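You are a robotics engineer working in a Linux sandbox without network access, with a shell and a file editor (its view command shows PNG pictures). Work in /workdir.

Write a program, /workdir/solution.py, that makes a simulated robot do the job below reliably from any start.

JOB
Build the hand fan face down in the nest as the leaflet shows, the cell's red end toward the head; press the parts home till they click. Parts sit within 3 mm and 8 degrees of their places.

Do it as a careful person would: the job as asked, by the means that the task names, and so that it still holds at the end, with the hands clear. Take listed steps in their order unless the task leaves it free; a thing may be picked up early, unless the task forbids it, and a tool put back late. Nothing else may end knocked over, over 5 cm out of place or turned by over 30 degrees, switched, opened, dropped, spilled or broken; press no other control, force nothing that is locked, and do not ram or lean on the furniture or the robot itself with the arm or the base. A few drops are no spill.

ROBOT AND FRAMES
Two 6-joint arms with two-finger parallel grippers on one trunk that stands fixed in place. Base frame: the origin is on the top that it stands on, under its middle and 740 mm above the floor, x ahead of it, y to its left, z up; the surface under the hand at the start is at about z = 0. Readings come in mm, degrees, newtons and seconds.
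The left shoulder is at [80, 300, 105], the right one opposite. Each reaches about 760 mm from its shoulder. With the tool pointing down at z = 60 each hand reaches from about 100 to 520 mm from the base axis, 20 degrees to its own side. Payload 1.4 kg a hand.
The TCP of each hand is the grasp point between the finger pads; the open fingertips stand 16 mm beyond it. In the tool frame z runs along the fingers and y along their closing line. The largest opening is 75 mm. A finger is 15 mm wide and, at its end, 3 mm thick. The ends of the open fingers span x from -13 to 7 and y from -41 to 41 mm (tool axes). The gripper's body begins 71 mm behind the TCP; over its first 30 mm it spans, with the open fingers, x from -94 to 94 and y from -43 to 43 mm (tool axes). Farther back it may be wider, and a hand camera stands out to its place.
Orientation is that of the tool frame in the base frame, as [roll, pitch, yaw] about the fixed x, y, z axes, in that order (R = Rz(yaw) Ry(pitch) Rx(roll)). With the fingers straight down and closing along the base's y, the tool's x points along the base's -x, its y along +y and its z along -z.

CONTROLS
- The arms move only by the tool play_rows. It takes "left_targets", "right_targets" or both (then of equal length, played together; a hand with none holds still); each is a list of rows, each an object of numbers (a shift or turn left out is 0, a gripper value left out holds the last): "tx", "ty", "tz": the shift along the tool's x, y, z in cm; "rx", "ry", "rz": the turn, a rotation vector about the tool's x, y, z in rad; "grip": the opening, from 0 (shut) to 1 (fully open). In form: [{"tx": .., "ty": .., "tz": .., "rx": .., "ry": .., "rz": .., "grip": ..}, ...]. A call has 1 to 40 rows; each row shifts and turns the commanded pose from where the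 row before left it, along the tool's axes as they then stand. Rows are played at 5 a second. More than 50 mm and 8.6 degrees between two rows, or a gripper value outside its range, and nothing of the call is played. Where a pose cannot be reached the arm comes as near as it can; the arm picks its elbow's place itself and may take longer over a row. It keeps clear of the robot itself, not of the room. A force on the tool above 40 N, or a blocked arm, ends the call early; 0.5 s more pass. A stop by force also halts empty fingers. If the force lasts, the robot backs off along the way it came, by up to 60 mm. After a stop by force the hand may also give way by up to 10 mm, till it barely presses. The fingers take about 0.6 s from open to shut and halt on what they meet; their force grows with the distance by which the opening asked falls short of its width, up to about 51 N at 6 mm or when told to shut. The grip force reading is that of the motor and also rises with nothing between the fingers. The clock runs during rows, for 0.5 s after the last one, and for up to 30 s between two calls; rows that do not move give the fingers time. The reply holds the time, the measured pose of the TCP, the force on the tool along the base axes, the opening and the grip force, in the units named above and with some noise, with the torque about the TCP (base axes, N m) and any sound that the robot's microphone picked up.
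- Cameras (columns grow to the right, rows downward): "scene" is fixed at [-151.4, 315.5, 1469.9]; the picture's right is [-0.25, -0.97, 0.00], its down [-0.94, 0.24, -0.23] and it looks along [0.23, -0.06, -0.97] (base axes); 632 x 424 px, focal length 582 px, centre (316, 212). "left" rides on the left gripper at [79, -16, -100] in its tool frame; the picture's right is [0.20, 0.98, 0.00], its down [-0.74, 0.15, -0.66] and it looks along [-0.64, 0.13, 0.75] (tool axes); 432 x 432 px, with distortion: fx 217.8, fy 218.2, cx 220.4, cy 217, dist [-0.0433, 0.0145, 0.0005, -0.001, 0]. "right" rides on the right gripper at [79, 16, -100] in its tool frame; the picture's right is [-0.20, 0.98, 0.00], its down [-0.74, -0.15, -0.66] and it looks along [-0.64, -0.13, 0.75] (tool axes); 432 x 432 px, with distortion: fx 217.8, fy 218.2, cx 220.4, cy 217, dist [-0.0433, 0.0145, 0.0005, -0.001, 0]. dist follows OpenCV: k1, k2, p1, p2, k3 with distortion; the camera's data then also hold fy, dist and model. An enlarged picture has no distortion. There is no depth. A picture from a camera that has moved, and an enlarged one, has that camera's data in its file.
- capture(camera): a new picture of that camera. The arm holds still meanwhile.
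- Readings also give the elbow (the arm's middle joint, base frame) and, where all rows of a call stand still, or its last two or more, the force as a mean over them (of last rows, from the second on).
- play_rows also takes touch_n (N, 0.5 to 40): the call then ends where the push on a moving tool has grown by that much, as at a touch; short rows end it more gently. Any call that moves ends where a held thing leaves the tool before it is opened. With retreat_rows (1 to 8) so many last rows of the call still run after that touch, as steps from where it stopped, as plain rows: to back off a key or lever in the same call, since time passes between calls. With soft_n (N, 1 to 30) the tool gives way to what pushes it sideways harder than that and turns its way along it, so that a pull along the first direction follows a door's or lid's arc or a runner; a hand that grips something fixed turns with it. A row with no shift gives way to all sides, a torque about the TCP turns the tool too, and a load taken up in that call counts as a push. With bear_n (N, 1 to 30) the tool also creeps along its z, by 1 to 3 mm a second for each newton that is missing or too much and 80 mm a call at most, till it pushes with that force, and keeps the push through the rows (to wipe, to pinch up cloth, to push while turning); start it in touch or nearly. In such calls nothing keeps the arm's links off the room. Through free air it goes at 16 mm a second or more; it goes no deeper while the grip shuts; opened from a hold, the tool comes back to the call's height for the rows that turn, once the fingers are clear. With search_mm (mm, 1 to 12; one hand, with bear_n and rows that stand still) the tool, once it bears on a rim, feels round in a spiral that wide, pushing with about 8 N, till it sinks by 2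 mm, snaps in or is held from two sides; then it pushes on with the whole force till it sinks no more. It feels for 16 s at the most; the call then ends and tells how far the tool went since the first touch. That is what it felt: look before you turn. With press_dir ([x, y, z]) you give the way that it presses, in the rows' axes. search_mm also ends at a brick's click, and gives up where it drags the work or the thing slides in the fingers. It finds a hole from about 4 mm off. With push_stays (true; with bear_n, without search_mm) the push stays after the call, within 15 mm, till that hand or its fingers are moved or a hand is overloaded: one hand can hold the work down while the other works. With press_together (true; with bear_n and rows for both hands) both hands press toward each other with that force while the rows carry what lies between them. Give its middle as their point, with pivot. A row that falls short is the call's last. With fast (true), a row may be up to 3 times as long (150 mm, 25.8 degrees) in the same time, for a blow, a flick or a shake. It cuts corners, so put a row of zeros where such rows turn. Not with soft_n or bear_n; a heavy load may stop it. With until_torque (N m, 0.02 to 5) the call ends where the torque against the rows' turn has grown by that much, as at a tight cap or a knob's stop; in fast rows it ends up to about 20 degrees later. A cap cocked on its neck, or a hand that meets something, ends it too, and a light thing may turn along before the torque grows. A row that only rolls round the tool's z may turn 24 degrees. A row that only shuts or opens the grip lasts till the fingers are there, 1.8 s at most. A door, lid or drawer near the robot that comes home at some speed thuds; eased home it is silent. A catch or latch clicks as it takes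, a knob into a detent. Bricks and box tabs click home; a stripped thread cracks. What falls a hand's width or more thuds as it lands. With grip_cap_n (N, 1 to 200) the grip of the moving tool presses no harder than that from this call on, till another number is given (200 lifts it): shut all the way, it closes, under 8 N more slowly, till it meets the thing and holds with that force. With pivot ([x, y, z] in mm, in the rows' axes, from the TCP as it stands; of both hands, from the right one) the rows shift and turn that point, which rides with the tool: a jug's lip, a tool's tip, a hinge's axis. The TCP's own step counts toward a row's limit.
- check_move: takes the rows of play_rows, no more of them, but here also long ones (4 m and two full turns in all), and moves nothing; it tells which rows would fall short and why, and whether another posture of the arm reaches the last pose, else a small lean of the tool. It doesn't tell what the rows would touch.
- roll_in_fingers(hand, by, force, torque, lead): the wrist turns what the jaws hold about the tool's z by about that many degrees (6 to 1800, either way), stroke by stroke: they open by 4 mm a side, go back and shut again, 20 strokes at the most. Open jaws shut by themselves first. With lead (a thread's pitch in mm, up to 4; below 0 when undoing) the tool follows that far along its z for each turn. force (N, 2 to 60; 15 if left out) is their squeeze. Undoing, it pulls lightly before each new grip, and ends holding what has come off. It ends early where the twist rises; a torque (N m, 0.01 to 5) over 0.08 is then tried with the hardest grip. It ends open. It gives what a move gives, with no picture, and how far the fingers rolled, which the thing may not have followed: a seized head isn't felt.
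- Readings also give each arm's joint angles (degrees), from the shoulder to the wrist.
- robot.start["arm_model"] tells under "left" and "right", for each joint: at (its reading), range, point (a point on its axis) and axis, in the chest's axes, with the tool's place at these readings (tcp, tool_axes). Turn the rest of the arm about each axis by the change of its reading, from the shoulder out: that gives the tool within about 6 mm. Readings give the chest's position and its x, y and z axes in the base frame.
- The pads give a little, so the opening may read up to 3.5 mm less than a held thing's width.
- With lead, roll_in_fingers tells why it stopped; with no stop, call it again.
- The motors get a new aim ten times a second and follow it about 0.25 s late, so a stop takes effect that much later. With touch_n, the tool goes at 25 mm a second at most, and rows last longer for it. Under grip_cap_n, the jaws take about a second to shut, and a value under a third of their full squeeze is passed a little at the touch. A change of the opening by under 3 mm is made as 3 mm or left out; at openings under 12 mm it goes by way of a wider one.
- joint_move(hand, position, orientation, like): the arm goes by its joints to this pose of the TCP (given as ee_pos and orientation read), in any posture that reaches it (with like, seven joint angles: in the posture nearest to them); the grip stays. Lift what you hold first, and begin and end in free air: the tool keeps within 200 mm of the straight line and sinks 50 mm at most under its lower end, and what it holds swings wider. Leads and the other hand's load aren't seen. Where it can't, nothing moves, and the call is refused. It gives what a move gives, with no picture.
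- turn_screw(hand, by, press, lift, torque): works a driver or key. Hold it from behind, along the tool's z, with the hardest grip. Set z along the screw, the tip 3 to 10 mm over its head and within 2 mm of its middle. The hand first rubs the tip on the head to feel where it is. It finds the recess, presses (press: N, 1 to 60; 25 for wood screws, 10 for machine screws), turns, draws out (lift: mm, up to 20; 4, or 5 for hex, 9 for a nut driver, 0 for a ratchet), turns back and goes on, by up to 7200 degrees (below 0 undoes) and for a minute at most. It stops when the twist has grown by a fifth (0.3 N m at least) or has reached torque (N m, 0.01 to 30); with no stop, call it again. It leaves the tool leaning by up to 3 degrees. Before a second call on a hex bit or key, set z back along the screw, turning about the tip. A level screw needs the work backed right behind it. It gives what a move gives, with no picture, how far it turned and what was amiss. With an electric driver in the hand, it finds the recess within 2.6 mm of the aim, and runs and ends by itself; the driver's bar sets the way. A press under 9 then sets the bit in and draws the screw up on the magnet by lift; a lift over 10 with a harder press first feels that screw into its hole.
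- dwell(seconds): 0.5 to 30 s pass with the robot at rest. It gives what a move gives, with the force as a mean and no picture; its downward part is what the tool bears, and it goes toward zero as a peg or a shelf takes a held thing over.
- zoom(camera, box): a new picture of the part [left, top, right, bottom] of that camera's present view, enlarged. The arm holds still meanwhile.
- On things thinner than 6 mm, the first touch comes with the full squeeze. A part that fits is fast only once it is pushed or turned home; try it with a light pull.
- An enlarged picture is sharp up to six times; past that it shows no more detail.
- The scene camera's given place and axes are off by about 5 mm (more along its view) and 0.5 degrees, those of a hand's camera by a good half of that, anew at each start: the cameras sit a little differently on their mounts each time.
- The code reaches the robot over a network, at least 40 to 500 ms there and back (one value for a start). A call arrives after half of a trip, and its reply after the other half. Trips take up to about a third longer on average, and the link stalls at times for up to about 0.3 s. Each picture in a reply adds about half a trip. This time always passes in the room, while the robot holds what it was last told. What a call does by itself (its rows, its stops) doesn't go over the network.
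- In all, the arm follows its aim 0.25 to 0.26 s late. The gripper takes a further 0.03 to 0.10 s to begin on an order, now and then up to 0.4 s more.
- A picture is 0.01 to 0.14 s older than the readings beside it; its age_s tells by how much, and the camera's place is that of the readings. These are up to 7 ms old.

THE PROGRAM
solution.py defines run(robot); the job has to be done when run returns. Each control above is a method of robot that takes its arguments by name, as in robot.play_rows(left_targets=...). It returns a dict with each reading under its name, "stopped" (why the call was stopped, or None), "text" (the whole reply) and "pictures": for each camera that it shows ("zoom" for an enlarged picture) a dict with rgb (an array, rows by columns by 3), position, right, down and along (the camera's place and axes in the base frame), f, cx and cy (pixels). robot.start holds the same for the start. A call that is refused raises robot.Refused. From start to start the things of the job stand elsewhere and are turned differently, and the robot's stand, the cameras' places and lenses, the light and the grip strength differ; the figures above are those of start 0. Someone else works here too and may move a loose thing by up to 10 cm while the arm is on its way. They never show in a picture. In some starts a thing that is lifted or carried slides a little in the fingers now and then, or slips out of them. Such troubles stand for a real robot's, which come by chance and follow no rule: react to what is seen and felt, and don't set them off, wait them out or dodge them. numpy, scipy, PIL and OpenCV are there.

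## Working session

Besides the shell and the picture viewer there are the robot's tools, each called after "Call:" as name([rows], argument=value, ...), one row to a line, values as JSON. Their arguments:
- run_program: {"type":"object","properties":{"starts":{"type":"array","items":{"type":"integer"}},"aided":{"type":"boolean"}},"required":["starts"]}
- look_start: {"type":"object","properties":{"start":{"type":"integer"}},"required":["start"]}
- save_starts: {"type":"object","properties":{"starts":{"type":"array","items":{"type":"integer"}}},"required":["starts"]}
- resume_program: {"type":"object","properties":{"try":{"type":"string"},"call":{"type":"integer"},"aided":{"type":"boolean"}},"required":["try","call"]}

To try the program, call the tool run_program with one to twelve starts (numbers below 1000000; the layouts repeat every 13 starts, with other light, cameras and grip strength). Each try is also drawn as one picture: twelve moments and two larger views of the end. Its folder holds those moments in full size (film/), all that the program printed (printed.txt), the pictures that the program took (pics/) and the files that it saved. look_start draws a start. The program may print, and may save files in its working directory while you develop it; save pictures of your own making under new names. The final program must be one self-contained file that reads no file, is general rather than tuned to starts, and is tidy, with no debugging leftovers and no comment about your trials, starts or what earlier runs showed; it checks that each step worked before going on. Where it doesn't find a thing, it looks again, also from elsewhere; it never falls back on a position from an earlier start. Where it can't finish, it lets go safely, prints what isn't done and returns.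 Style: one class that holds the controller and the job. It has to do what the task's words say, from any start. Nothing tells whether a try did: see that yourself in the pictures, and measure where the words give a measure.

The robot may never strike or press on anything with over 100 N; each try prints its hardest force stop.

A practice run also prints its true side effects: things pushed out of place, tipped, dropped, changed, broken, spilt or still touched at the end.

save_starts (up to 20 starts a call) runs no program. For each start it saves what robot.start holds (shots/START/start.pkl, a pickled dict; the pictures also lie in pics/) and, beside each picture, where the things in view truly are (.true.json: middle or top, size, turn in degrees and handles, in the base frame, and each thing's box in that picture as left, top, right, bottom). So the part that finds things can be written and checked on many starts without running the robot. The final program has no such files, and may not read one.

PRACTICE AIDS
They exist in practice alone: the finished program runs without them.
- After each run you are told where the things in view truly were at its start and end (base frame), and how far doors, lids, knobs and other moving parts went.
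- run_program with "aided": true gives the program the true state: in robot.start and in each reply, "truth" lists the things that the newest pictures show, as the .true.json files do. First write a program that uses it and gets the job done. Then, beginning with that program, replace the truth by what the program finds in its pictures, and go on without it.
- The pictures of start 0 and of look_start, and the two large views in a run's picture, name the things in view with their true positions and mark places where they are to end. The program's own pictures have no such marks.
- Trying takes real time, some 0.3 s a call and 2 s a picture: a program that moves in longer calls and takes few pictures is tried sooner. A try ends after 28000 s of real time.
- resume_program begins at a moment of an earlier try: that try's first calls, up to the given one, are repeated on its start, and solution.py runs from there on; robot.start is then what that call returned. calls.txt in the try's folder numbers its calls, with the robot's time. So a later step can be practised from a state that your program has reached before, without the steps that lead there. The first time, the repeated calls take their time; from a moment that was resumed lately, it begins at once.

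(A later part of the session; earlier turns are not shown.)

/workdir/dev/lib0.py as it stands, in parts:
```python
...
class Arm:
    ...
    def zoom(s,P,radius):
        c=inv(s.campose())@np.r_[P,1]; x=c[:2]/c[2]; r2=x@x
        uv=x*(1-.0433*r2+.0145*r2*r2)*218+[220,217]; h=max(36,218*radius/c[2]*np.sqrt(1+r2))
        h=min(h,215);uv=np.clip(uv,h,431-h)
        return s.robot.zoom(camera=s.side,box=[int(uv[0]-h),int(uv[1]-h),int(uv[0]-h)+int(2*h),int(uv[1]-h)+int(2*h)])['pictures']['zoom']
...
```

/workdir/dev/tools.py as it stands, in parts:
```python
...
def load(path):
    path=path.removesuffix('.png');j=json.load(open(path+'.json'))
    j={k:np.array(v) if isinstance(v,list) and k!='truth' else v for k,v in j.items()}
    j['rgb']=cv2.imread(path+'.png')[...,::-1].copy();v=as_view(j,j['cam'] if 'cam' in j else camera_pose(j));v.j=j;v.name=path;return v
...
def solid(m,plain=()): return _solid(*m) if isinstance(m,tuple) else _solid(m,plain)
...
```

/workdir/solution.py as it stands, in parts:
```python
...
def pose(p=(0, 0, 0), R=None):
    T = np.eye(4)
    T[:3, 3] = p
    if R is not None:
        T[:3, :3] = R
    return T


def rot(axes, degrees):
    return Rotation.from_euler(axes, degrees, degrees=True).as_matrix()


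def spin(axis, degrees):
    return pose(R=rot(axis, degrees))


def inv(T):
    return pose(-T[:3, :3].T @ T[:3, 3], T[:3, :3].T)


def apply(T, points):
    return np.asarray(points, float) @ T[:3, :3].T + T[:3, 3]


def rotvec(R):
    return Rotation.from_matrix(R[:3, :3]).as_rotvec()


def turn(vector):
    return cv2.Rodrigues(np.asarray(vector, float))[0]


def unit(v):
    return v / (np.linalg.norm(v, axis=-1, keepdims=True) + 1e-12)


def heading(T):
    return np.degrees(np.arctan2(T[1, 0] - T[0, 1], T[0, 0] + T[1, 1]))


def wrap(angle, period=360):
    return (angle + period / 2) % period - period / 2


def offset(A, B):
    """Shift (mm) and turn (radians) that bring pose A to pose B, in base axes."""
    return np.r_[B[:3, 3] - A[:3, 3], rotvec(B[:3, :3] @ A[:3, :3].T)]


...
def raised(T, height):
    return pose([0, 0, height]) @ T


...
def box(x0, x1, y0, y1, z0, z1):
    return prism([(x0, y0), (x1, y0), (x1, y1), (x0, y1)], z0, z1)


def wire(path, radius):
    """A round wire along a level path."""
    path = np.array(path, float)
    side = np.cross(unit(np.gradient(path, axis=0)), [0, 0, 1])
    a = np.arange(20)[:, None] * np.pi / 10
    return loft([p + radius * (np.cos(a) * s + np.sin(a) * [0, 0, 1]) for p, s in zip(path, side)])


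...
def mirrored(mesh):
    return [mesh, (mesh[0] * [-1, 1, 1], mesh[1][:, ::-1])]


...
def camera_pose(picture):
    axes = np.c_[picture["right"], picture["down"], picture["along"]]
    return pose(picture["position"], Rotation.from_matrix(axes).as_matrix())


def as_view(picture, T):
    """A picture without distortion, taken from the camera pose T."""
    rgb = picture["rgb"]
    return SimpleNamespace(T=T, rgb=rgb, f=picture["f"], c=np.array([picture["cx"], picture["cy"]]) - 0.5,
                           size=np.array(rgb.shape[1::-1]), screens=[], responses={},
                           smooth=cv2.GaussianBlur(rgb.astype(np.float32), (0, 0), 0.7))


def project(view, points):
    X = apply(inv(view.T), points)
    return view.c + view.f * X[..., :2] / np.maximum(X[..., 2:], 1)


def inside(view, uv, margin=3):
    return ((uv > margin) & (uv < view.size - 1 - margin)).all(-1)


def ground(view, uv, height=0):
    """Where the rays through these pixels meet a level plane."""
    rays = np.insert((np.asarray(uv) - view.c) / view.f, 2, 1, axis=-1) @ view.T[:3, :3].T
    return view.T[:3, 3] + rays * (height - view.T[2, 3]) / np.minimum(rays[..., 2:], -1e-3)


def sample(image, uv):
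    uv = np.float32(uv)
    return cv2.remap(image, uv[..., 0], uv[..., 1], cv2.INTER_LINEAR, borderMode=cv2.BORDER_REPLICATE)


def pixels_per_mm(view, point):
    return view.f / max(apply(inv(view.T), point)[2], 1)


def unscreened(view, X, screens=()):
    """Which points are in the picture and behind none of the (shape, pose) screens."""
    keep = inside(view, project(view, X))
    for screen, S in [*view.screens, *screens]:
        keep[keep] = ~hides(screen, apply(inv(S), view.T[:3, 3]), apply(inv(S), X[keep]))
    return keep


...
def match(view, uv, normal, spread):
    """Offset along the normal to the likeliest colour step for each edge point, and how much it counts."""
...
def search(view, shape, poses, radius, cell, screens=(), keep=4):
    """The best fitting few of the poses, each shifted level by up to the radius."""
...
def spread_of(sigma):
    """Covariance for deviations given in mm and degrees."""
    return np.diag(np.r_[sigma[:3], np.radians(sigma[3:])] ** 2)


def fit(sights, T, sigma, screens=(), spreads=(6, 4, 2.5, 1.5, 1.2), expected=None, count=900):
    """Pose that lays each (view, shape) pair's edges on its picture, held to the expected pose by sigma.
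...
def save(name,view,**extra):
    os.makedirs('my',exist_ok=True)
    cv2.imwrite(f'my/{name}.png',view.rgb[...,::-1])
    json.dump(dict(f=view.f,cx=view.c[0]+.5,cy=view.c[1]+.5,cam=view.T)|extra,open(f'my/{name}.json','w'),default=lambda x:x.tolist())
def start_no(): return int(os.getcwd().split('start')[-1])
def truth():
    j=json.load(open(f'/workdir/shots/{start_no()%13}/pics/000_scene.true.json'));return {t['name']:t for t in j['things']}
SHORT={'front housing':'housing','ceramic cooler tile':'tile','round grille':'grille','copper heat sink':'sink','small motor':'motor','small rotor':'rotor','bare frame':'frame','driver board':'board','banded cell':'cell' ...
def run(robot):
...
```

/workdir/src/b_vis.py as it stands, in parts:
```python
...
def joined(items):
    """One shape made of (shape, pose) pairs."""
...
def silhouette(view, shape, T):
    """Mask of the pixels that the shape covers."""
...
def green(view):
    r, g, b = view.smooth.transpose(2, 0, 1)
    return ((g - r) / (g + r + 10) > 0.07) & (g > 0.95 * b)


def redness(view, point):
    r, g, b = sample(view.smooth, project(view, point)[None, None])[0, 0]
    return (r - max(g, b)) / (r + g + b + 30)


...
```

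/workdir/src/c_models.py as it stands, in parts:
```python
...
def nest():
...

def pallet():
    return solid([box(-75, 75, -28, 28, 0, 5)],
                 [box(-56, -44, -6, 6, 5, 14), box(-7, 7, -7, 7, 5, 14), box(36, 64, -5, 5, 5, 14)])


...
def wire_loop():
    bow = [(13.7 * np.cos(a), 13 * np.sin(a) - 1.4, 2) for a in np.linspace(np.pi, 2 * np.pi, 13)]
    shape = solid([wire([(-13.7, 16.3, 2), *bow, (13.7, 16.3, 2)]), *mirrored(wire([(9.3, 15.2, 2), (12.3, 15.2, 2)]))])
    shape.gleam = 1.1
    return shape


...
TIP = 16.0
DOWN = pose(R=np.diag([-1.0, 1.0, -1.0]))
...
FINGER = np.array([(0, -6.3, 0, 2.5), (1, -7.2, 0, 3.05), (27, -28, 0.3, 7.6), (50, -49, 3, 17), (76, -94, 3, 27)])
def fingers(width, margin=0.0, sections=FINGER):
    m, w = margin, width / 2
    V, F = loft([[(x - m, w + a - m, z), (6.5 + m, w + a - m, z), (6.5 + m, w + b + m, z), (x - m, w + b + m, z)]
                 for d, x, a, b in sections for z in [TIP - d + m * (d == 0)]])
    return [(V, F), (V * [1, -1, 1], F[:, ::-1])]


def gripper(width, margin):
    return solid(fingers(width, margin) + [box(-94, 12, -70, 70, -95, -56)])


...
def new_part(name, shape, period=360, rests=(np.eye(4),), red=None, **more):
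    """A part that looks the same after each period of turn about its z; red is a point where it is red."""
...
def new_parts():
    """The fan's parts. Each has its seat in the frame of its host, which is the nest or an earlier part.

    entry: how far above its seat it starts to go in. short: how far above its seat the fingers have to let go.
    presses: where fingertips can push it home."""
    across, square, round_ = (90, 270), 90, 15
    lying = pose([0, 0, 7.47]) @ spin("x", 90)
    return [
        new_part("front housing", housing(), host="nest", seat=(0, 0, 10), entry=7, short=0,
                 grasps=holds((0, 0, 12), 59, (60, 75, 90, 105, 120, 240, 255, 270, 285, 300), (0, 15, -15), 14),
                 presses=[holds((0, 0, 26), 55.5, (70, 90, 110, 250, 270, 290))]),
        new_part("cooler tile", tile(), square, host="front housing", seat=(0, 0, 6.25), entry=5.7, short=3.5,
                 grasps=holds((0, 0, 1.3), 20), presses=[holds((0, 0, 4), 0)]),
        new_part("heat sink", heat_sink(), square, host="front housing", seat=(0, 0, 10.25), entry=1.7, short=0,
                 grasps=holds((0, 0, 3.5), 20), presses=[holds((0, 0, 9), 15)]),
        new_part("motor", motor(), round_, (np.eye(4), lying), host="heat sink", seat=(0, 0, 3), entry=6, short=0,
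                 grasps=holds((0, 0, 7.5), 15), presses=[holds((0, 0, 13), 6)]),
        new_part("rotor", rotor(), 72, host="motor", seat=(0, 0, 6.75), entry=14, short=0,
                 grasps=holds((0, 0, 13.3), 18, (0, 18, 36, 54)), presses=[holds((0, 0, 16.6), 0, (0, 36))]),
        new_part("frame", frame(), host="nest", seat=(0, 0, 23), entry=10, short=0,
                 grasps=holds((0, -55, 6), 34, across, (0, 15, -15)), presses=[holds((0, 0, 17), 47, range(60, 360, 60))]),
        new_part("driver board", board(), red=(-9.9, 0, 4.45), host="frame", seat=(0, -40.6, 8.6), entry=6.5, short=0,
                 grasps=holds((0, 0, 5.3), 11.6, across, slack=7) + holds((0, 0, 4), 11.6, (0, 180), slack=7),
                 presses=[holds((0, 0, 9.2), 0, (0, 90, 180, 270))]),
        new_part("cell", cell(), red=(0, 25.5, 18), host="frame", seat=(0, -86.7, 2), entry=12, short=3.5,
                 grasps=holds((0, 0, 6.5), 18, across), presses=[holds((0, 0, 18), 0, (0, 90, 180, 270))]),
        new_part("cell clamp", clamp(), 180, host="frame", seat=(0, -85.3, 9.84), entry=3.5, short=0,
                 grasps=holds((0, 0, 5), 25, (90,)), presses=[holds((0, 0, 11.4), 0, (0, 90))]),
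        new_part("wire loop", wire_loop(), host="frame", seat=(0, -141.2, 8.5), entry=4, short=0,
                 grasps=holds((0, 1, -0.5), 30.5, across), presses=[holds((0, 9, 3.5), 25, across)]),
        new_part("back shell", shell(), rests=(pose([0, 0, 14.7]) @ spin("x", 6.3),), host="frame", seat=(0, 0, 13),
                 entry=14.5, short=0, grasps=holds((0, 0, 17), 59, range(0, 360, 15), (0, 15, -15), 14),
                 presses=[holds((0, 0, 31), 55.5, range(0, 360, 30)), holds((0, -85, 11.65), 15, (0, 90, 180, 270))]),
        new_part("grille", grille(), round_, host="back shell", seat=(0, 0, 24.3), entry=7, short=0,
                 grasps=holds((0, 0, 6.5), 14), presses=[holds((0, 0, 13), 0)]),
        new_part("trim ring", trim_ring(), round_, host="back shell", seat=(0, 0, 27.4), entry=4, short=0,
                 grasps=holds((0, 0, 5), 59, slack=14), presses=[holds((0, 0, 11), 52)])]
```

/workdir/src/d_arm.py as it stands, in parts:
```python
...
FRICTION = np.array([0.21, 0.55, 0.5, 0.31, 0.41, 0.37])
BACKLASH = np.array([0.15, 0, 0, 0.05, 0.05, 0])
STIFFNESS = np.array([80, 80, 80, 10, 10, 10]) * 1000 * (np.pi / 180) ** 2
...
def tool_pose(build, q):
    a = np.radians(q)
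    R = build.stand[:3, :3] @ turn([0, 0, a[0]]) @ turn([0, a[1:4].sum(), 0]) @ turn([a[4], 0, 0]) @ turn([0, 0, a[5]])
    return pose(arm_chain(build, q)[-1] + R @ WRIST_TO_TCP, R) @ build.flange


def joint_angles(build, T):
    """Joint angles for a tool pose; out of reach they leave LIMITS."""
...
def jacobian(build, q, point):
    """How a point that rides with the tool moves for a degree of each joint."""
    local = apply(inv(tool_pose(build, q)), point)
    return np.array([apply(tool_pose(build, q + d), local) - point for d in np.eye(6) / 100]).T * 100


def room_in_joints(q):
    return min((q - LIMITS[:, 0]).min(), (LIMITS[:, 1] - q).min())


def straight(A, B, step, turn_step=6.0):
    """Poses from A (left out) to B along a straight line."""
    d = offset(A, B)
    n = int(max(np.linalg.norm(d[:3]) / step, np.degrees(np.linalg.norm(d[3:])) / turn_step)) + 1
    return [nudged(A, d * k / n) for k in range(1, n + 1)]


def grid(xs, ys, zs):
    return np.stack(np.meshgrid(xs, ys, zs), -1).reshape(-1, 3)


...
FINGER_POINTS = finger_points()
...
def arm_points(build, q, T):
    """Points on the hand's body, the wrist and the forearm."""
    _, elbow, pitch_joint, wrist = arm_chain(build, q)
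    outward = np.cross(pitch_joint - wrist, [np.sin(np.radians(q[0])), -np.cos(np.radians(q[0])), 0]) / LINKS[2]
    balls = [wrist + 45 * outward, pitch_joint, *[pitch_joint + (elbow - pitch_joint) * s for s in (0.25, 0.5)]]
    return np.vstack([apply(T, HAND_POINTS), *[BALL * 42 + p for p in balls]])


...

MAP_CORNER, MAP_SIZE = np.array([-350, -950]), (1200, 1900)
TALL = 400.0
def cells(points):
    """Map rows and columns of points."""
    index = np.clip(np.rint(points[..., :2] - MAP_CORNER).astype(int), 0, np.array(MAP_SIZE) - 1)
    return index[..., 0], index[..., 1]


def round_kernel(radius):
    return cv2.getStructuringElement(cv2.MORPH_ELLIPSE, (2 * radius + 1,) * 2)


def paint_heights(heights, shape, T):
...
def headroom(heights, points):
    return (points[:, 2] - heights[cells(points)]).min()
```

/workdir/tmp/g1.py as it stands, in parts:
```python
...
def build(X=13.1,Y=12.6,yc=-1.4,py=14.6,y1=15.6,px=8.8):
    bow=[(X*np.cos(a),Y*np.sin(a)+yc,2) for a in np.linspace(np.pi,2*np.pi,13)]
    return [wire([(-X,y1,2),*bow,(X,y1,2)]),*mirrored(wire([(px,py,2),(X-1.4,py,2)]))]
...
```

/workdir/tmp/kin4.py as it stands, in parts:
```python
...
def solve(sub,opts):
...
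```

View /workdir/tmp/a.png

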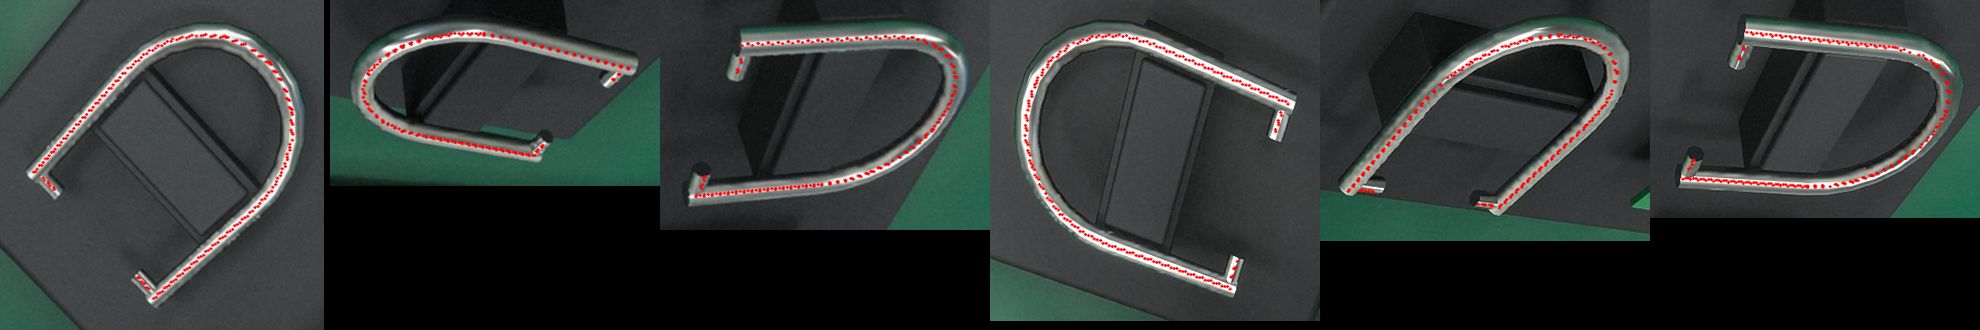

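```bash
cd /workdir; python3 - <<'E'
s=open('src/c_models.py').read()
s=s.replace("(13.7 * np.cos(a), 13 * np.sin(a) - 1.4, 2)","(12.8 * np.cos(a), 11.9 * np.sin(a) - 1.4, 2)").replace("wire([(-13.7, 16.3, 2), *bow, (13.7, 16.3, 2)]), *mirrored(wire([(9.3, 15.2, 2), (12.3, 15.2, 2)]))","wire([(-12.8, 16, 2), *bow, (12.8, 16, 2)]), *mirrored(wire([(8.7, 15.1, 2), (11.4, 15.1, 2)]))")
s=s.replace('''    return solid([box(-75, 75, -28, 28, 0, 5)],
                 [box(-56, -44, -6, 6, 5, 14), box(-7, 7, -7, 7, 5, 14), box(36, 64, -5, 5, 5, 14)])''','''    return solid([box(-75, 75, -28, 28, 0, 5)], [box(x - 6, x + 6, -6, 6, 5, 14) for x in PEDESTALS])''').replace('def pallet():','PEDESTALS = (-50, 0, 50)\n\n\ndef pallet():')
open('src/c_models.py','w').write(s)
s=open('src/d_arm.py').read()
s=s.replace("MAP_CORNER, MAP_SIZE = np.array([-350, -950]), (1200, 1900)","MAP_CORNER, MAP_SIZE = np.array([-300, -850]), (1000, 1700)\nMAT_CELL = 4")
s+='''

def widened(heights):
    """The map as it is and with everything on it widened, by margin."""
    maps = {0: heights, 1: cv2.dilate(heights, round_kernel(1)), 3: cv2.dilate(heights, round_kernel(3))}
    for narrow, wide in ((3, 6), (6, 12), (12, 21)):
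        maps[wide] = cv2.dilate(maps[narrow], round_kernel(3), iterations=(wide - narrow) // 3)
    return maps


def mat_points():
    x, y = np.meshgrid(*[np.arange(0, n, MAT_CELL) + c for n, c in zip(MAP_SIZE, MAP_CORNER)], indexing="ij")
    return np.stack([x, y, 0 * x], -1)


def behind_mat(mat, least):
    """Map of what lies beyond the last green seen in each lane: there the cartons and the leaflet stand."""
    mat = ndimage.binary_opening(mat, np.ones((2, 3)))
    last = (mat * np.arange(len(mat))[:, None]).max(0) * MAT_CELL
    last = ndimage.grey_opening(ndimage.grey_closing(last, 80 // MAT_CELL), 130 // MAT_CELL)
    return np.arange(MAP_SIZE[0])[:, None] > np.maximum(last, least - MAP_CORNER[0]).repeat(MAT_CELL)
'''
open('src/d_arm.py','w').write(s)
E
cat > src/e_job.py <<'E'


# ---------------------------------------------------------------- the job


class FanBuilder:
    """Controller of both arms and the job that they do."""

    def __init__(self, robot):
        self.robot = robot
        self.arms = [self.new_arm(side) for side in ("left", "right")]
        self.parts = new_parts()
        self.things = {part.name: part for part in [new_part("pallet", pallet(), 180), *self.parts]}
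        self.places = {}
        self.built = {"nest": np.eye(4)}
        self.assembly, self.nest, self.nest_sights = nest(), None, []
        self.mat = np.zeros(mat_points().shape[:2], bool)
        self.sounds = ""
        self.remap()

    def new_arm(self, side):
        start = self.robot.start
        base = np.add(start["arm_model"][side]["point"][0], start["chest position"])[:2]
        arm = SimpleNamespace(side=side, base=base, outward=np.sign(base[1]), lens=start["pictures"][side], load=None,
                              lead=np.zeros(6), play=np.zeros(6), errors=np.zeros(6), calibrated=False)
        arm.given = arm.build = SimpleNamespace(stand=pose([*base, 0]), flange=np.eye(4))
        self.read(arm, start)
        arm.given_mount = arm.mount = inv(tool_pose(arm.given, arm.q)) @ camera_pose(arm.lens)
        return arm

    # ------------------------------------------------------------ moving

    def read(self, arm, reply):
        T = pose(reply[arm.side + "_ee_pos"], rot("xyz", reply[arm.side + "_orientation"]))
        arm.q, arm.width = joint_angles(arm.given, T), reply[arm.side + "_grip_width"]
        arm.force = np.array(reply[arm.side + "_wrist_force"])

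    def joints(self, arm):
        """True joint angles."""
        return arm.q + arm.play + arm.errors

    def hand(self, arm):
        """True pose of the tool."""
        return tool_pose(arm.build, self.joints(arm))

    def play(self, arm, rows, **options):
        reply = self.robot.play_rows(**{arm.side + "_targets": rows}, **options)
        self.read(arm, reply)
        self.heard(reply) #D
        return reply

    def command(self, arm, aims, still=0):
        """Plays joint aims (as the motors read them) as rows. The present aim lies arm.lead ahead of the reading."""
        poses = [tool_pose(arm.given, q) for q in (arm.q + arm.lead, *aims)]
        steps = [np.r_[D[:3, 3] / 10, rotvec(D)].tolist() for A, B in zip(poses, poses[1:]) for D in [inv(A) @ B]]
        rows = [dict(zip(("tx", "ty", "tz", "rx", "ry", "rz"), step)) for step in steps] + [{}] * still
        for first in range(0, len(rows), 40):
            reply = self.play(arm, rows[first:first + 40])
            if reply["stopped"] or "out of reach" in reply["text"]:
                arm.lead = np.zeros(6)
                return False
        arm.lead = aims[-1] - arm.q
        return True

    def follow(self, arm, path):
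        """Moves through true joint angles in free air, each joint led by as much as its friction holds it back."""
        aims, lead, before = [], np.zeros(6), self.joints(arm)
        for q in path:
            step, before = q - before, q
            lead = np.clip(lead + step * 8, -FRICTION, FRICTION)
            arm.play = np.where(np.abs(step) > 0.02, -BACKLASH * np.sign(step), arm.play)
            aims.append(q - arm.errors - arm.play + lead)
        done = self.command(arm, aims, still=1)
        arm.lead = lead * done
        return done

    def slide(self, arm, T, step=15):
        return self.follow(arm, [joint_angles(arm.build, P) for P in straight(self.hand(arm), T, step)])

    def settle(self, arm, T, point=(0, 0, TIP), within=(0.6, 0.3, 0.3), tries=8):
        """Brings a point of the tool to where it is at T, using only the three joints that move it most finely."""
        fine = [1, 3, 4]
        for _ in range(tries):
            q, now = self.joints(arm), apply(self.hand(arm), point)
            J = jacobian(arm.build, q, now)[:, fine]
            step = np.linalg.solve(J, apply(T, point) - now)
            step *= np.abs(step) * np.linalg.norm(J, axis=0) > within
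            if not step.any():
                return True
            aim = np.zeros(6)
            aim[fine] = 0.85 * step
            lead = FRICTION * np.sign(aim)
            self.command(arm, [arm.q + aim + lead], still=1)
            arm.lead = lead
        return False

    def dipped(self, arm, q, depth):
        """Joint angles at which the shoulder alone has brought the fingertips lower by the depth."""
        slope = jacobian(arm.build, q, apply(tool_pose(arm.build, q), [0, 0, TIP]))[2, 1]
        return q - np.eye(6)[1] * depth / slope

    def bear(self, arm, T, point, force):
        """Pushes down at a point that rides with the tool: the soft joints are aimed beyond the pose T."""
        q, start = joint_angles(arm.build, T), arm.q + arm.lead
        give = jacobian(arm.build, q, apply(T, point))[2] * -force / STIFFNESS
        aim = q - arm.errors - arm.play + give + np.clip(give, -FRICTION, FRICTION)
        return self.command(arm, np.linspace(start, aim, 2 + int(np.abs(aim - start).max() / 1.2))[1:], still=2)

    def relax(self, arm):
        """Takes the push off, leaving the tool where it is."""
        self.command(arm, np.linspace(arm.q + arm.lead, arm.q, 4)[1:], still=1)

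    def grip(self, arm, width):
        q = arm.q
        self.play(arm, [{"grip": float(np.clip(width / 75, 0, 1))}])
        arm.lead = arm.lead + q - arm.q

    # ------------------------------------------------------------ keeping clear

    def remap(self, without=None):
        """Maps the heights of all that is known."""
        self.blocked = behind_mat(self.mat, 380)
        heights = np.float32(self.blocked) * TALL
        for centre, radius, top in [((0, 0), 50, TALL)] + [(arm.base, 48, 170) for arm in self.arms]:
            cv2.circle(heights, tuple(int(v) for v in (centre - MAP_CORNER)[::-1]), radius, top, -1)
        for shape, T in self.standing(without):
            paint_heights(heights, shape, T)
        self.maps = widened(heights)

    def standing(self, without=None):
        """Shapes and poses of the assembly and the loose things."""
        loose = [(self.things[name].shape, T) for name, T in self.places.items() if name != without]
        return loose + [(self.assembly, self.nest)] * (self.nest is not None)

    def finger_room(self, T, width, margin):
        points = FINGER_POINTS + [0, width / 2, 0]
        return headroom(self.maps[margin], apply(T, np.vstack([points, points * [1, -1, 1]])))

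    def body_room(self, arm, q, T, margin):
        return headroom(self.maps[margin], arm_points(arm.build, q, T))

    def airy(self, arm, q, margin):
        """Whether the arm and what it holds are clear of everything by the margin."""
        T, gap = tool_pose(arm.build, q), min(margin, 10)
        if room_in_joints(q) < 1 or min(self.body_room(arm, q, T, margin), self.finger_room(T, arm.width, margin)) < gap:
            return False
        return arm.load is None or headroom(self.maps[margin], apply(T @ arm.load.pose, arm.load.part.shape.V)) > gap

    def eased(self, arm, T):
        """Joint angles for a pose on the way; where the wrist cannot bend enough, the tool leans outward."""
        return np.minimum(joint_angles(arm.build, T), [np.inf, np.inf, np.inf, 84, np.inf, np.inf])

    def swing(self, arm, a, b):
        """Joint angles from a (left out) to b, the tool keeping to an even slope."""
        heights = [tool_pose(arm.build, q)[2, 3] for q in (a, b)]
        for n in range(int(np.abs(b - a).max() / 9) + 1, 200):
            poses = [tool_pose(arm.build, a + (b - a) * k / n) for k in range(n + 1)]
            for T, z in zip(poses, np.linspace(*heights, n + 1)):
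                T[2, 3] = z
            steps = np.array([offset(A, B) for A, B in zip(poses, poses[1:])])
            if np.linalg.norm(steps[:, :3], axis=1).max() < 32 and np.linalg.norm(steps[:, 3:], axis=1).max() < 0.12:
                return [self.eased(arm, T) for T in poses[1:]]

    def drawn_in(self, arm, T, radius):
        out = T[:2, 3] - arm.base
        return self.eased(arm, pose([*(min(0, radius - np.linalg.norm(out)) * unit(out)), 0]) @ T)

    def route(self, arm, goal, margin):
        """The lowest free way to the goal: up, across (if need be drawn in) and down."""
        ends = [self.hand(arm), goal]
        for height in range(int(min(T[2, 3] for T in ends)), int(max(200, *(T[2, 3] + 13 for T in ends))), 12):
            above = [raised(T, max(0, height - T[2, 3])) for T in ends]
            a, b = (self.eased(arm, T) for T in above)
            if not (self.airy(arm, a, margin) and self.airy(arm, b, margin)):
                continue
            bearings = [a[0], (a[0] + b[0]) / 2, b[0]]
            detours = [[self.drawn_in(arm, T, radius) for T in above] for radius in (320, 260, 200)]
            detours += [[self.eased(arm, self.post(arm, bearing, radius, height)) for bearing in bearings[part]]
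                        for part in (slice(1, 2), slice(3)) for radius in (260, 190)]
            for between in ([], *detours):
                stops = [a, *between, b]
                across = [q for pair in zip(stops, stops[1:]) for q in self.swing(arm, *pair)]
                if all(self.airy(arm, q, margin) for q in across):
                    up, down = straight(ends[0], above[0], 20), straight(above[1], goal, 20)
                    return [self.eased(arm, T) for T in up] + across + [self.eased(arm, T) for T in down[:-1]] + [
                        joint_angles(arm.build, goal)]
        return None

    def post(self, arm, bearing, radius, height, lean=0):
        """The tool pointing down, or leaning outward, square to the arm."""
        return pose([*arm.base, height]) @ spin("z", bearing) @ pose([radius, 0, 0]) @ DOWN @ spin("y", -lean)

    def bearing(self, arm, point):
        return np.degrees(np.arctan2(*(point[:2] - arm.base)[::-1]))

    def travel(self, arm, goal):
        for other in self.arms:
            if other is not arm and not other.parked:
                self.park(other)
        path = self.route(arm, goal, 12) or self.route(arm, goal, 3) or self.route(arm, goal, 0)
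        if path is None:
            raise RuntimeError("no free way for the %s arm" % arm.side)
        path = [q for q, before in zip(path, [self.joints(arm)] + path) if np.abs(q - before).max() > 1e-3]
        arm.parked = False
        if path and not self.follow(arm, path):
            raise RuntimeError("the %s arm was stopped on its way" % arm.side)

    def park(self, arm):
        self.travel(arm, self.post(arm, 75 * arm.outward, 200, 130))
        arm.parked = True

    # ------------------------------------------------------------ looking

    def look(self, arm, point=None, radius=None):
        """An enlarged picture of a ball round the point, or the whole view."""
        lens = arm.lens
        size = lens["rgb"].shape[0]
        centre, half = np.full(2, size / 2), size / 2
        if point is not None:
            X = apply(inv(self.hand(arm) @ arm.mount), point)
            ray = X[:2] / max(X[2], 1)
            half = int(np.clip(lens["f"] * radius / max(X[2], 1) * np.sqrt(1 + ray @ ray), size / 12, size / 2))
            centre = np.clip(ray * lens["f"] + [lens["cx"], lens["cy"]], half, size - half).astype(int)
        picture = self.robot.zoom(camera=arm.side, box=[int(v) for v in (*centre - half, *centre + half)])
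        picture = picture["pictures"]["zoom"]
        q = joint_angles(arm.given, camera_pose(picture) @ inv(arm.given_mount))
        arm.lead, arm.q = arm.lead + arm.q - q, q
        view = as_view(picture, self.hand(arm) @ arm.mount)
        view.screens = [(gripper(arm.width, 1.0), self.hand(arm))]
        return view

    def overhead(self, point=None, radius=None):
        """The scene camera's picture of the surroundings of a point, or its whole view."""
        lens = self.robot.start["pictures"]["scene"]
        size = np.array(lens["rgb"].shape[1::-1])
        centre = half = size / 2
        if point is not None:
            view = as_view(lens, camera_pose(lens))
            half = size * np.clip(radius * pixels_per_mm(view, point) / size[1], 1 / 12, 1 / 2)
            centre = np.clip(project(view, point), half, size - half)
        picture = self.robot.zoom(camera="scene", box=[int(v) for v in (*centre - half, *centre + half)])
        return as_view(picture["pictures"]["zoom"], camera_pose(picture["pictures"]["zoom"]))

    def note_mat(self, view, reach):
        """Marks where the view shows bare mat."""
        points = mat_points()
        uv = project(view, points)
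        near = np.linalg.norm(points - view.T[:3, 3], axis=-1) < reach
        self.mat |= near & inside(view, uv) & (sample(np.float32(green(view)), uv.clip(-9, 9999)) > 0.9)

    # ------------------------------------------------------------ the nest, and what it tells of the arms

    def spot_nest(self, view, look):
        """Searches a wide view for the nest and checks the best guesses in enlarged ones."""
        guesses = []
        for point in grid([120, 320], range(-400, 401, 200), [0]):
            if inside(view, project(view, point)):
                poses = [pose(point) @ spin("z", a) @ pose([0, 60, 0]) for a in range(0, 360, 6)]
                guesses += [fit([(view, self.assembly)], T, [9, 9, 5, 1, 1, 5], spreads=(3, 2, 1.2), count=400)
                            for T in search(view, self.assembly, poses, 115, 3, keep=2)]
        for T, *_ in sorted(guesses, key=lambda g: -g[1])[:3]:
            near = look(apply(T, [0, -60, 10]), 140)
            T, met, _ = fit([(near, self.assembly)], T, [9, 9, 12, 1, 1, 5], spreads=(8, 6, 4, 2.5, 1.5, 1.2))
            print("nest guess", T[:3, 3], heading(T), met) #D
            if met > 0.45:
                return pose(ground(near, project(near, T[:3, 3])), rot("z", heading(T)))
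        return None

    def measure_mount(self, arm):
        """Finds how the camera sits on the hand from the outlines of the fingers."""
        sights = []
        for width in (10, 70):
            self.grip(arm, width)
            for y in {0} if width < 20 else {-width / 2, width / 2}:
                view = self.look(arm, apply(self.hand(arm), [0, y, 8]), 20)
                view.T, view.screens = arm.mount, []
                shape = solid(fingers(arm.width, sections=FINGER[:4]))
                shape.sharp[:] = False
                sights.append((view, shape))
        fits = [fit(sights, pose(depth * arm.mount[:3, 2]), [6, 4, 6, 0.25, 0.25, 0.25], expected=np.eye(4),
                    spreads=(25, 18, 12, 8, 6, 4, 3, 2)) for depth in (-8, 0, 8)]
        T, met, _ = max(fits, key=lambda f: f[1])
        print("mount", arm.side, offset(np.eye(4), T).round(3), met) #D
        arm.mount = inv(T) @ arm.mount

    def viewpoints(self, arm, count):
        """Joint angles, as unlike as may be, from which the hand's camera has the nest in view."""
        random = np.random.default_rng(0)
        corners = apply(self.nest, grid([-50, 50], [-165, 45], [10]))
        found = []
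        for b, r, z, *turns in random.uniform((-35, 150, 95, -15, -20, -70), (35, 400, 170, 15, 20, 70), (2500, 6)):
            T = self.post(arm, self.bearing(arm, corners.mean(0)) + b, r, z) @ spin("xyz", turns)
            X = apply(inv(T @ arm.mount), corners)
            rays, q = X[:, :2] / np.maximum(X[:, 2:], 1), joint_angles(arm.build, T)
            in_view = np.abs(rays).max() < 0.9 and rays[:, 1].max() < 0.45 and X[:, 2].mean() < 420
            if in_view and room_in_joints(q) > 4 and self.airy(arm, q, 21):
                found.append(q)
        if len(found) < count:
            raise RuntimeError("the %s hand cannot get a view of the nest" % arm.side)
        found = np.array(found)
        marks = np.c_[found[:, 1:3], found[:, 1:4].sum(1), found[:, 4:]] / [30, 40, 20, 15, 50]
        chosen = [np.argmin(np.linalg.norm(marks - marks.mean(0), axis=1))]
        while len(chosen) < count:
            chosen.append(np.argmax(np.linalg.norm(marks[:, None] - marks[chosen], axis=2).min(1)))
        return found[chosen[:1] + sorted(chosen[1:], key=lambda k: found[k, 5])]

    def calibrate(self, arm):
        """Looks at the nest from several postures to learn the errors of the arm's readings."""
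        for q in self.viewpoints(arm, 7):
            self.travel(arm, tool_pose(arm.build, q))
            if not arm.calibrated:
                self.measure_mount(arm)
                arm.calibrated = True
            known = sum(sight[0] is arm for sight in self.nest_sights)
            view = self.look(arm, apply(self.nest, [0, -60, 10]), 115 if known else 150)
            guesses = search(view, self.assembly, [self.nest @ spin("z", a) for a in (-6, -3, 0, 3, 6)],
                             20 if known else 55, 2)
            fits = [fit([(view, self.assembly)], T, [20, 20, 20, 4, 4, 4], spreads=(10, 7, 5, 3, 2, 1.5, 1.2))
                    for T in guesses]
            T, met, spread = max(fits, key=lambda f: f[1], default=(None, 0, None))
            if met > 0.4:
                weight = np.linalg.cholesky(np.linalg.inv(4 * spread + spread_of([0.5, 0.5, 0.4, 0.1, 0.1, 0.1]))).T
                self.nest_sights.append((arm, arm.q + arm.play, inv(view.T) @ T, weight))
                self.solve_errors()
        print(arm.side, "errors", arm.errors, "flange", arm.build.flange[:3, 3], "sights", len(self.nest_sights)) #D
        if sum(sight[0] is arm for sight in self.nest_sights) < 3:
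            raise RuntimeError("the %s hand's camera does not recognise the nest" % arm.side)
        self.remap()

    def solve_errors(self):
        """Joint errors, builds and the nest's pose that agree best with all sights of the nest."""
        arms = [arm for arm in self.arms if arm.calibrated]
        sigma = np.r_[0.7, 0.7, 1, 2, 2, 2, 0.7, 0.4, 1.2, np.radians([0.25] * 3), 2, 2, 3, 0.7, 0.7]

        def adopt(x):
            self.nest = pose([x[0], x[1], 0], rot("z", x[2]))
            for arm, values in zip(arms, x[3:].reshape(len(arms), -1) * sigma):
                arm.errors = values[:6]
                arm.build = SimpleNamespace(stand=arm.given.stand @ pose(values[12:15], rot("xy", values[15:])),
                                            flange=pose(values[6:9], turn(values[9:12])))

        def misses(x):
            adopt(x)
            return np.concatenate([x[3:]] + [
                weight @ offset(self.nest, tool_pose(arm.build, q + arm.errors) @ arm.mount @ seen)
                for arm, q, seen, weight in self.nest_sights])

        start = np.r_[self.nest[:2, 3], heading(self.nest), np.zeros(len(sigma) * len(arms))]
        adopt(least_squares(misses, start, loss="soft_l1", f_scale=2.5).x)

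    def get_ready(self):
        """Draws the hands back from the leaflet, finds the nest and gets to know both arms."""
        for arm in self.arms:
            self.slide(arm, self.post(arm, 0, 200, 130), 30)
            arm.parked = True
        for arm in self.arms:
            self.park(arm)
        view = self.overhead()
        rough = self.nest = self.spot_nest(view, self.overhead)
        if rough is None:
            raise RuntimeError("the nest is not to be seen")
        self.note_mat(view, np.inf)
        self.remap()
        self.arms.sort(key=lambda arm: np.linalg.norm(arm.base - self.nest[:2, 3]))
        for arm in self.arms:
            self.calibrate(arm)
        self.mat[:] = False
        view.T = self.nest @ inv(rough) @ view.T
        self.note_mat(view, np.inf)
        self.remap()
E
cat > src/f_find.py <<'E'

    # ------------------------------------------------------------ finding the parts

    def blobs(self, view):
        """Patches on the mat that nothing known accounts for, the largest first."""
        uv = np.stack(np.meshgrid(*map(np.arange, view.size)), -1)
        floor = ground(view, uv)
        scale = view.f / max(np.linalg.norm(floor[len(uv) // 2, len(uv) // 2] - view.T[:3, 3]), 1)
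        brush = round_kernel(int(np.clip(2.5 * scale, 2, 8)))
        hidden = np.zeros(uv.shape[:2], np.uint8)
        hidden[[0, -1]] = hidden[:, [0, -1]] = 1
        for shape, T in view.screens:
            hidden |= silhouette(view, shape, T)
        known = np.uint8((self.maps[6][cells(floor)] == TALL) | (np.linalg.norm(floor - view.T[:3, 3], axis=-1) > 700))
        for shape, T in self.standing():
            known |= silhouette(view, shape, T)
        dark = view.smooth.max(2) < 110
        for arm in self.arms:
            known |= dark & (np.abs(floor[..., :2] - arm.base) < (42, 106)).all(-1)
        hidden, known = cv2.dilate(hidden, round_kernel(3)), cv2.dilate(known, brush)
        odd = cv2.morphologyEx(np.uint8(~green(view)) & ~(hidden | known), cv2.MORPH_OPEN, np.ones((2, 2)))
        count, labels, stats, _ = cv2.connectedComponentsWithStats(cv2.morphologyEx(odd, cv2.MORPH_CLOSE, brush))
        found = []
        for k in 1 + np.flatnonzero(stats[1:, 4] > 20):
            mask = np.uint8(labels == k)
            centre, size = cv2.minEnclosingCircle(cv2.findNonZero(mask))
            point = ground(view, centre, 8)
            scale = pixels_per_mm(view, point)
            border = cv2.dilate(mask, round_kernel(2)) > mask
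            if 6 < size / scale < 130 and stats[k, 4] / scale ** 2 > 60 and known[border].mean() < 0.45:
                found.append(SimpleNamespace(mask=mask > 0, centre=centre, point=point, radius=size / scale,
                                             cut=hidden[border].mean()))
        return sorted(found, key=lambda blob: -blob.radius)

    def locate(self, view, part, poses, radius, sigma=(5, 5, 1.5, 1, 1, 6), screens=()):
        """The best fit of a part near one of the poses, and the share of its edges met."""
        cell = max(0.7, part.radius / 35, 1.3 * part.shape.gleam)
        fits = [fit([(view, part.shape)], T, sigma, screens, count=600)[:2]
                for T in search(view, part.shape, poses, radius, cell, screens)]
        fits = [(T, met) for T, met in fits if part.red is None or redness(view, apply(T, part.red)) > 0.1]
        return max(fits, key=lambda f: f[1], default=(None, 0))

    def lying_at(self, part, point, rest, height):
        """Poses of a part at rest with its middle over the point, turned every way."""
        middle = apply(rest, part.middle)
        period = part.period if rest[2, 2] > 0.9 else 360
        step = 15 if period == 15 else int(np.clip(150 / part.radius, 4, 10))
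        return [pose([*point[:2], height]) @ spin("z", a) @ pose([*-middle[:2], 0]) @ rest for a in range(0, period, step)]

    def identify(self, view, blob):
        """Which thing the blob is, and its pose."""
        best = (0, None, None)
        bare = green(view)
        for part in self.things.values():
            if part.name in self.built or not 0.6 < part.radius / blob.radius < 1.6:
                continue
            for rest in part.rests:
                point = ground(view, blob.centre, apply(rest, part.middle)[2])
                poses = self.lying_at(part, point, rest, 0)
                T, met = self.locate(view, part, poses, 5 + 0.3 * part.radius, screens=self.fixed())
                if met < 0.3:
                    continue
                covered = silhouette(view, part.shape, T)
                if not covered.any():
                    continue
                hull = cv2.fillConvexPoly(covered * 0, cv2.convexHull(cv2.findNonZero(covered)), 1)
                explained = cv2.dilate(hull, round_kernel(5))[blob.mask].mean()
                filled = 1 - bare[covered > 0].mean()
                print("   ", part.name, "%.2f %.2f %.2f z%.1f" % (met, explained, filled, T[2, 3] - rest[2, 3])) #D
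                if met > 0.42 and explained > 0.7 and filled > 0.5 and abs(T[2, 3] - rest[2, 3]) < 9:
                    best = max(best, (met + explained + filled / 2, part.name, T), key=lambda b: b[0])
        return best

    def fixed(self):
        return [(self.assembly, self.nest)]

    def scan(self, arm, tried):
        """Takes a wide look and a close one at everything new in it."""
        view = self.look(arm)
        self.note_mat(view, 650)
        self.remap()
        self.keep(view, "wide") #D
        for blob in self.blobs(view):
            if blob.cut > 0.03 or sum(np.linalg.norm(blob.point - point) < 12 for point in tried) > 1:
                continue
            near = self.look(arm, blob.point, 1.25 * blob.radius + 15)
            self.keep(near, "blob") #D
            print("  blob", blob.point, round(blob.radius, 1)) #D
            tried.append(blob.point)
            for close in self.blobs(near):
                if np.linalg.norm(close.point - blob.point) < blob.radius:
                    score, name, T = self.identify(near, close)
                    if name and (name not in self.places or score > self.things[name].score):
                        self.places[name], self.things[name].score = T, score
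                        print("found", name, T[:3, 3], round(heading(T)), round(score, 2)) #D
                    break
        if "pallet" in self.places:
            self.scan_pallet(arm, view)
        self.remap()

    def scan_pallet(self, arm, view):
        for point in apply(self.places["pallet"], grid(PEDESTALS, [0], [14])):
            taken = any(np.linalg.norm(T[:3, 3] - point) < 10 for T in self.places.values())
            missing = [part for part in self.missing() if part.name in ("cooler tile", "driver board", "wire loop")]
            if taken or not missing or not unscreened(view, point + grid([-20, 20], [-20, 20], [0])).all():
                continue
            near = self.look(arm, point, 30)
            fits = [(*self.locate(near, part, self.lying_at(part, point, np.eye(4), 14), 8), part) for part in missing]
            T, met, part = max(fits, key=lambda f: f[1])
            print("  pedestal", [(f[2].name, round(f[1], 2)) for f in fits]) #D
            if met > 0.5:
                self.places[part.name], part.score = T, np.inf

    def missing(self):
        return [part for part in self.parts if part.name not in self.places and part.name not in self.built]

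    def survey(self):
        """Sweeps the hands' cameras over the bench till all parts are found."""
        tried = []
        for arm in self.arms:
            bearings = np.arange(-60, 101, 26) * arm.outward
            posts = [self.post(arm, b, 170, 150) for b in bearings] + [self.post(arm, b, 250, 220, 24) for b in bearings[::-1]]
            for T in posts:
                if arm is not self.arms[0] and not self.missing():
                    return
                if self.airy(arm, joint_angles(arm.build, T), 12):
                    self.travel(arm, T)
                    self.scan(arm, tried)
E
cat > dev/devlib.py <<'E'


import json, os, pickle, time, re, sys
np.set_printoptions(precision=2,suppress=True,linewidth=170)
NAMES={'front housing':'front housing','ceramic cooler tile':'cooler tile','round grille':'grille','copper heat sink':'heat sink','small motor':'motor','small rotor':'rotor','bare frame':'frame','driver board':'driver board','banded cell':'cell','cell clamp':'cell clamp','wire loop':'wire loop','open back shell':'back shell','trim ring':'trim ring','parts pallet':'pallet'}
def save(name,view,**extra):
    os.makedirs('my',exist_ok=True)
    cv2.imwrite(f'my/{name}.png',view.rgb[...,::-1])
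    json.dump(dict(f=view.f,cx=view.c[0]+.5,cy=view.c[1]+.5,cam=view.T)|extra,open(f'my/{name}.json','w'),default=lambda x:x.tolist())
def start_no(): return int(re.search(r'start(\d+)',os.getcwd()).group(1))
def truth():
    j=json.load(open(f'/workdir/shots/{start_no()%13}/pics/000_scene.true.json'));return {NAMES.get(t['name'],t['name']):t for t in j['things']}
_print=print
def print(*a,show=False):
    with open('log.txt','a') as f: _print(*[round(x,2) if isinstance(x,float) else x for x in a],file=f)
    if show: _print(*a)
class Counted:
    def __init__(s,r,n=0): s.r,s.n,s.start,s.Refused=r,n,r.start,r.Refused
    def __getattr__(s,k):
        f=getattr(s.r,k)
        def g(**kw): s.n+=1;return f(**kw)
        return g
def keep(self,view,name,**extra):
    if view.screens: extra|=dict(hand=view.screens[0][1],w=min(self.arms,key=lambda a:np.linalg.norm(self.hand(a)[:3,3]-view.T[:3,3])).width)
    save('%04d_%s'%(self.robot.n,name.replace(' ','_')),view,**extra)
def heard(self,reply):
    odd=[l for l in reply['text'].split('\n') if l and not re.match(r'(time|left_|right_|chest)',l)]
    if odd or reply['stopped']: print('  #%d'%self.robot.n,reply['stopped'] or '',' | '.join(odd)[:260])
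def checkpoint(self,name):
    d={k:v for k,v in self.__dict__.items() if k not in('robot','maps','blocked','parts','things','assembly')}
    d['arms']=self.arms
    pickle.dump((self.robot.n,d,self.robot.start),open('cp_%04d_%s.pk'%(self.robot.n,name.replace(' ','_')),'wb'));print('== checkpoint',self.robot.n,name,'t %.0f'%(time.time()-T0))
T0=time.time()
FanBuilder.keep,FanBuilder.heard,FanBuilder.checkpoint=keep,heard,checkpoint
def restore(robot,path):
    n,d,start=pickle.load(open(path,'rb'));R=Counted(robot,n);R.start=start;J=FanBuilder(R);J.__dict__.update(d)
    for p in J.things.values(): p.score=1.8
    J.assembly=joined([(nest() if k=='nest' else J.things[k].shape,T) for k,T in J.built.items()]);J.remap();return J
E
cat > tmp/body.py <<'E'
def run(robot):
    J=FanBuilder(Counted(robot));J.get_ready();J.checkpoint('ready');J.survey();J.checkpoint('surveyed')
    tr=truth()
    for n,T in J.places.items():
        if n in tr: print(n,(apply(T,J.things[n].middle)-tr[n]['centre']),round(wrap(heading(T)-tr[n]['yaw'],J.things[n].period),1))
    print('missing',[p.name for p in J.missing()],'calls',J.robot.n,'t',round(time.time()-T0),show=True)
E
cat > mk <<'E'
#!/bin/sh
# mk body.py : dev build (with #D lines, devlib, body).  mk : final build
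cd /workdir
if [ -n "$1" ]; then cat src/[a-y]_*.py dev/devlib.py $1 > solution.py; else cat src/[a-z]_*.py | grep -v '#D$' > solution.py; fi
python3 -m py_compile solution.py && echo built
E
./mk tmp/body.py; sed -i "s/^def solid(m,plain=()).*/def solid(m,plain=()): return _solid(*m) if isinstance(m,tuple) else _solid(m,plain)/" dev/tools.py
```

```text
built
```

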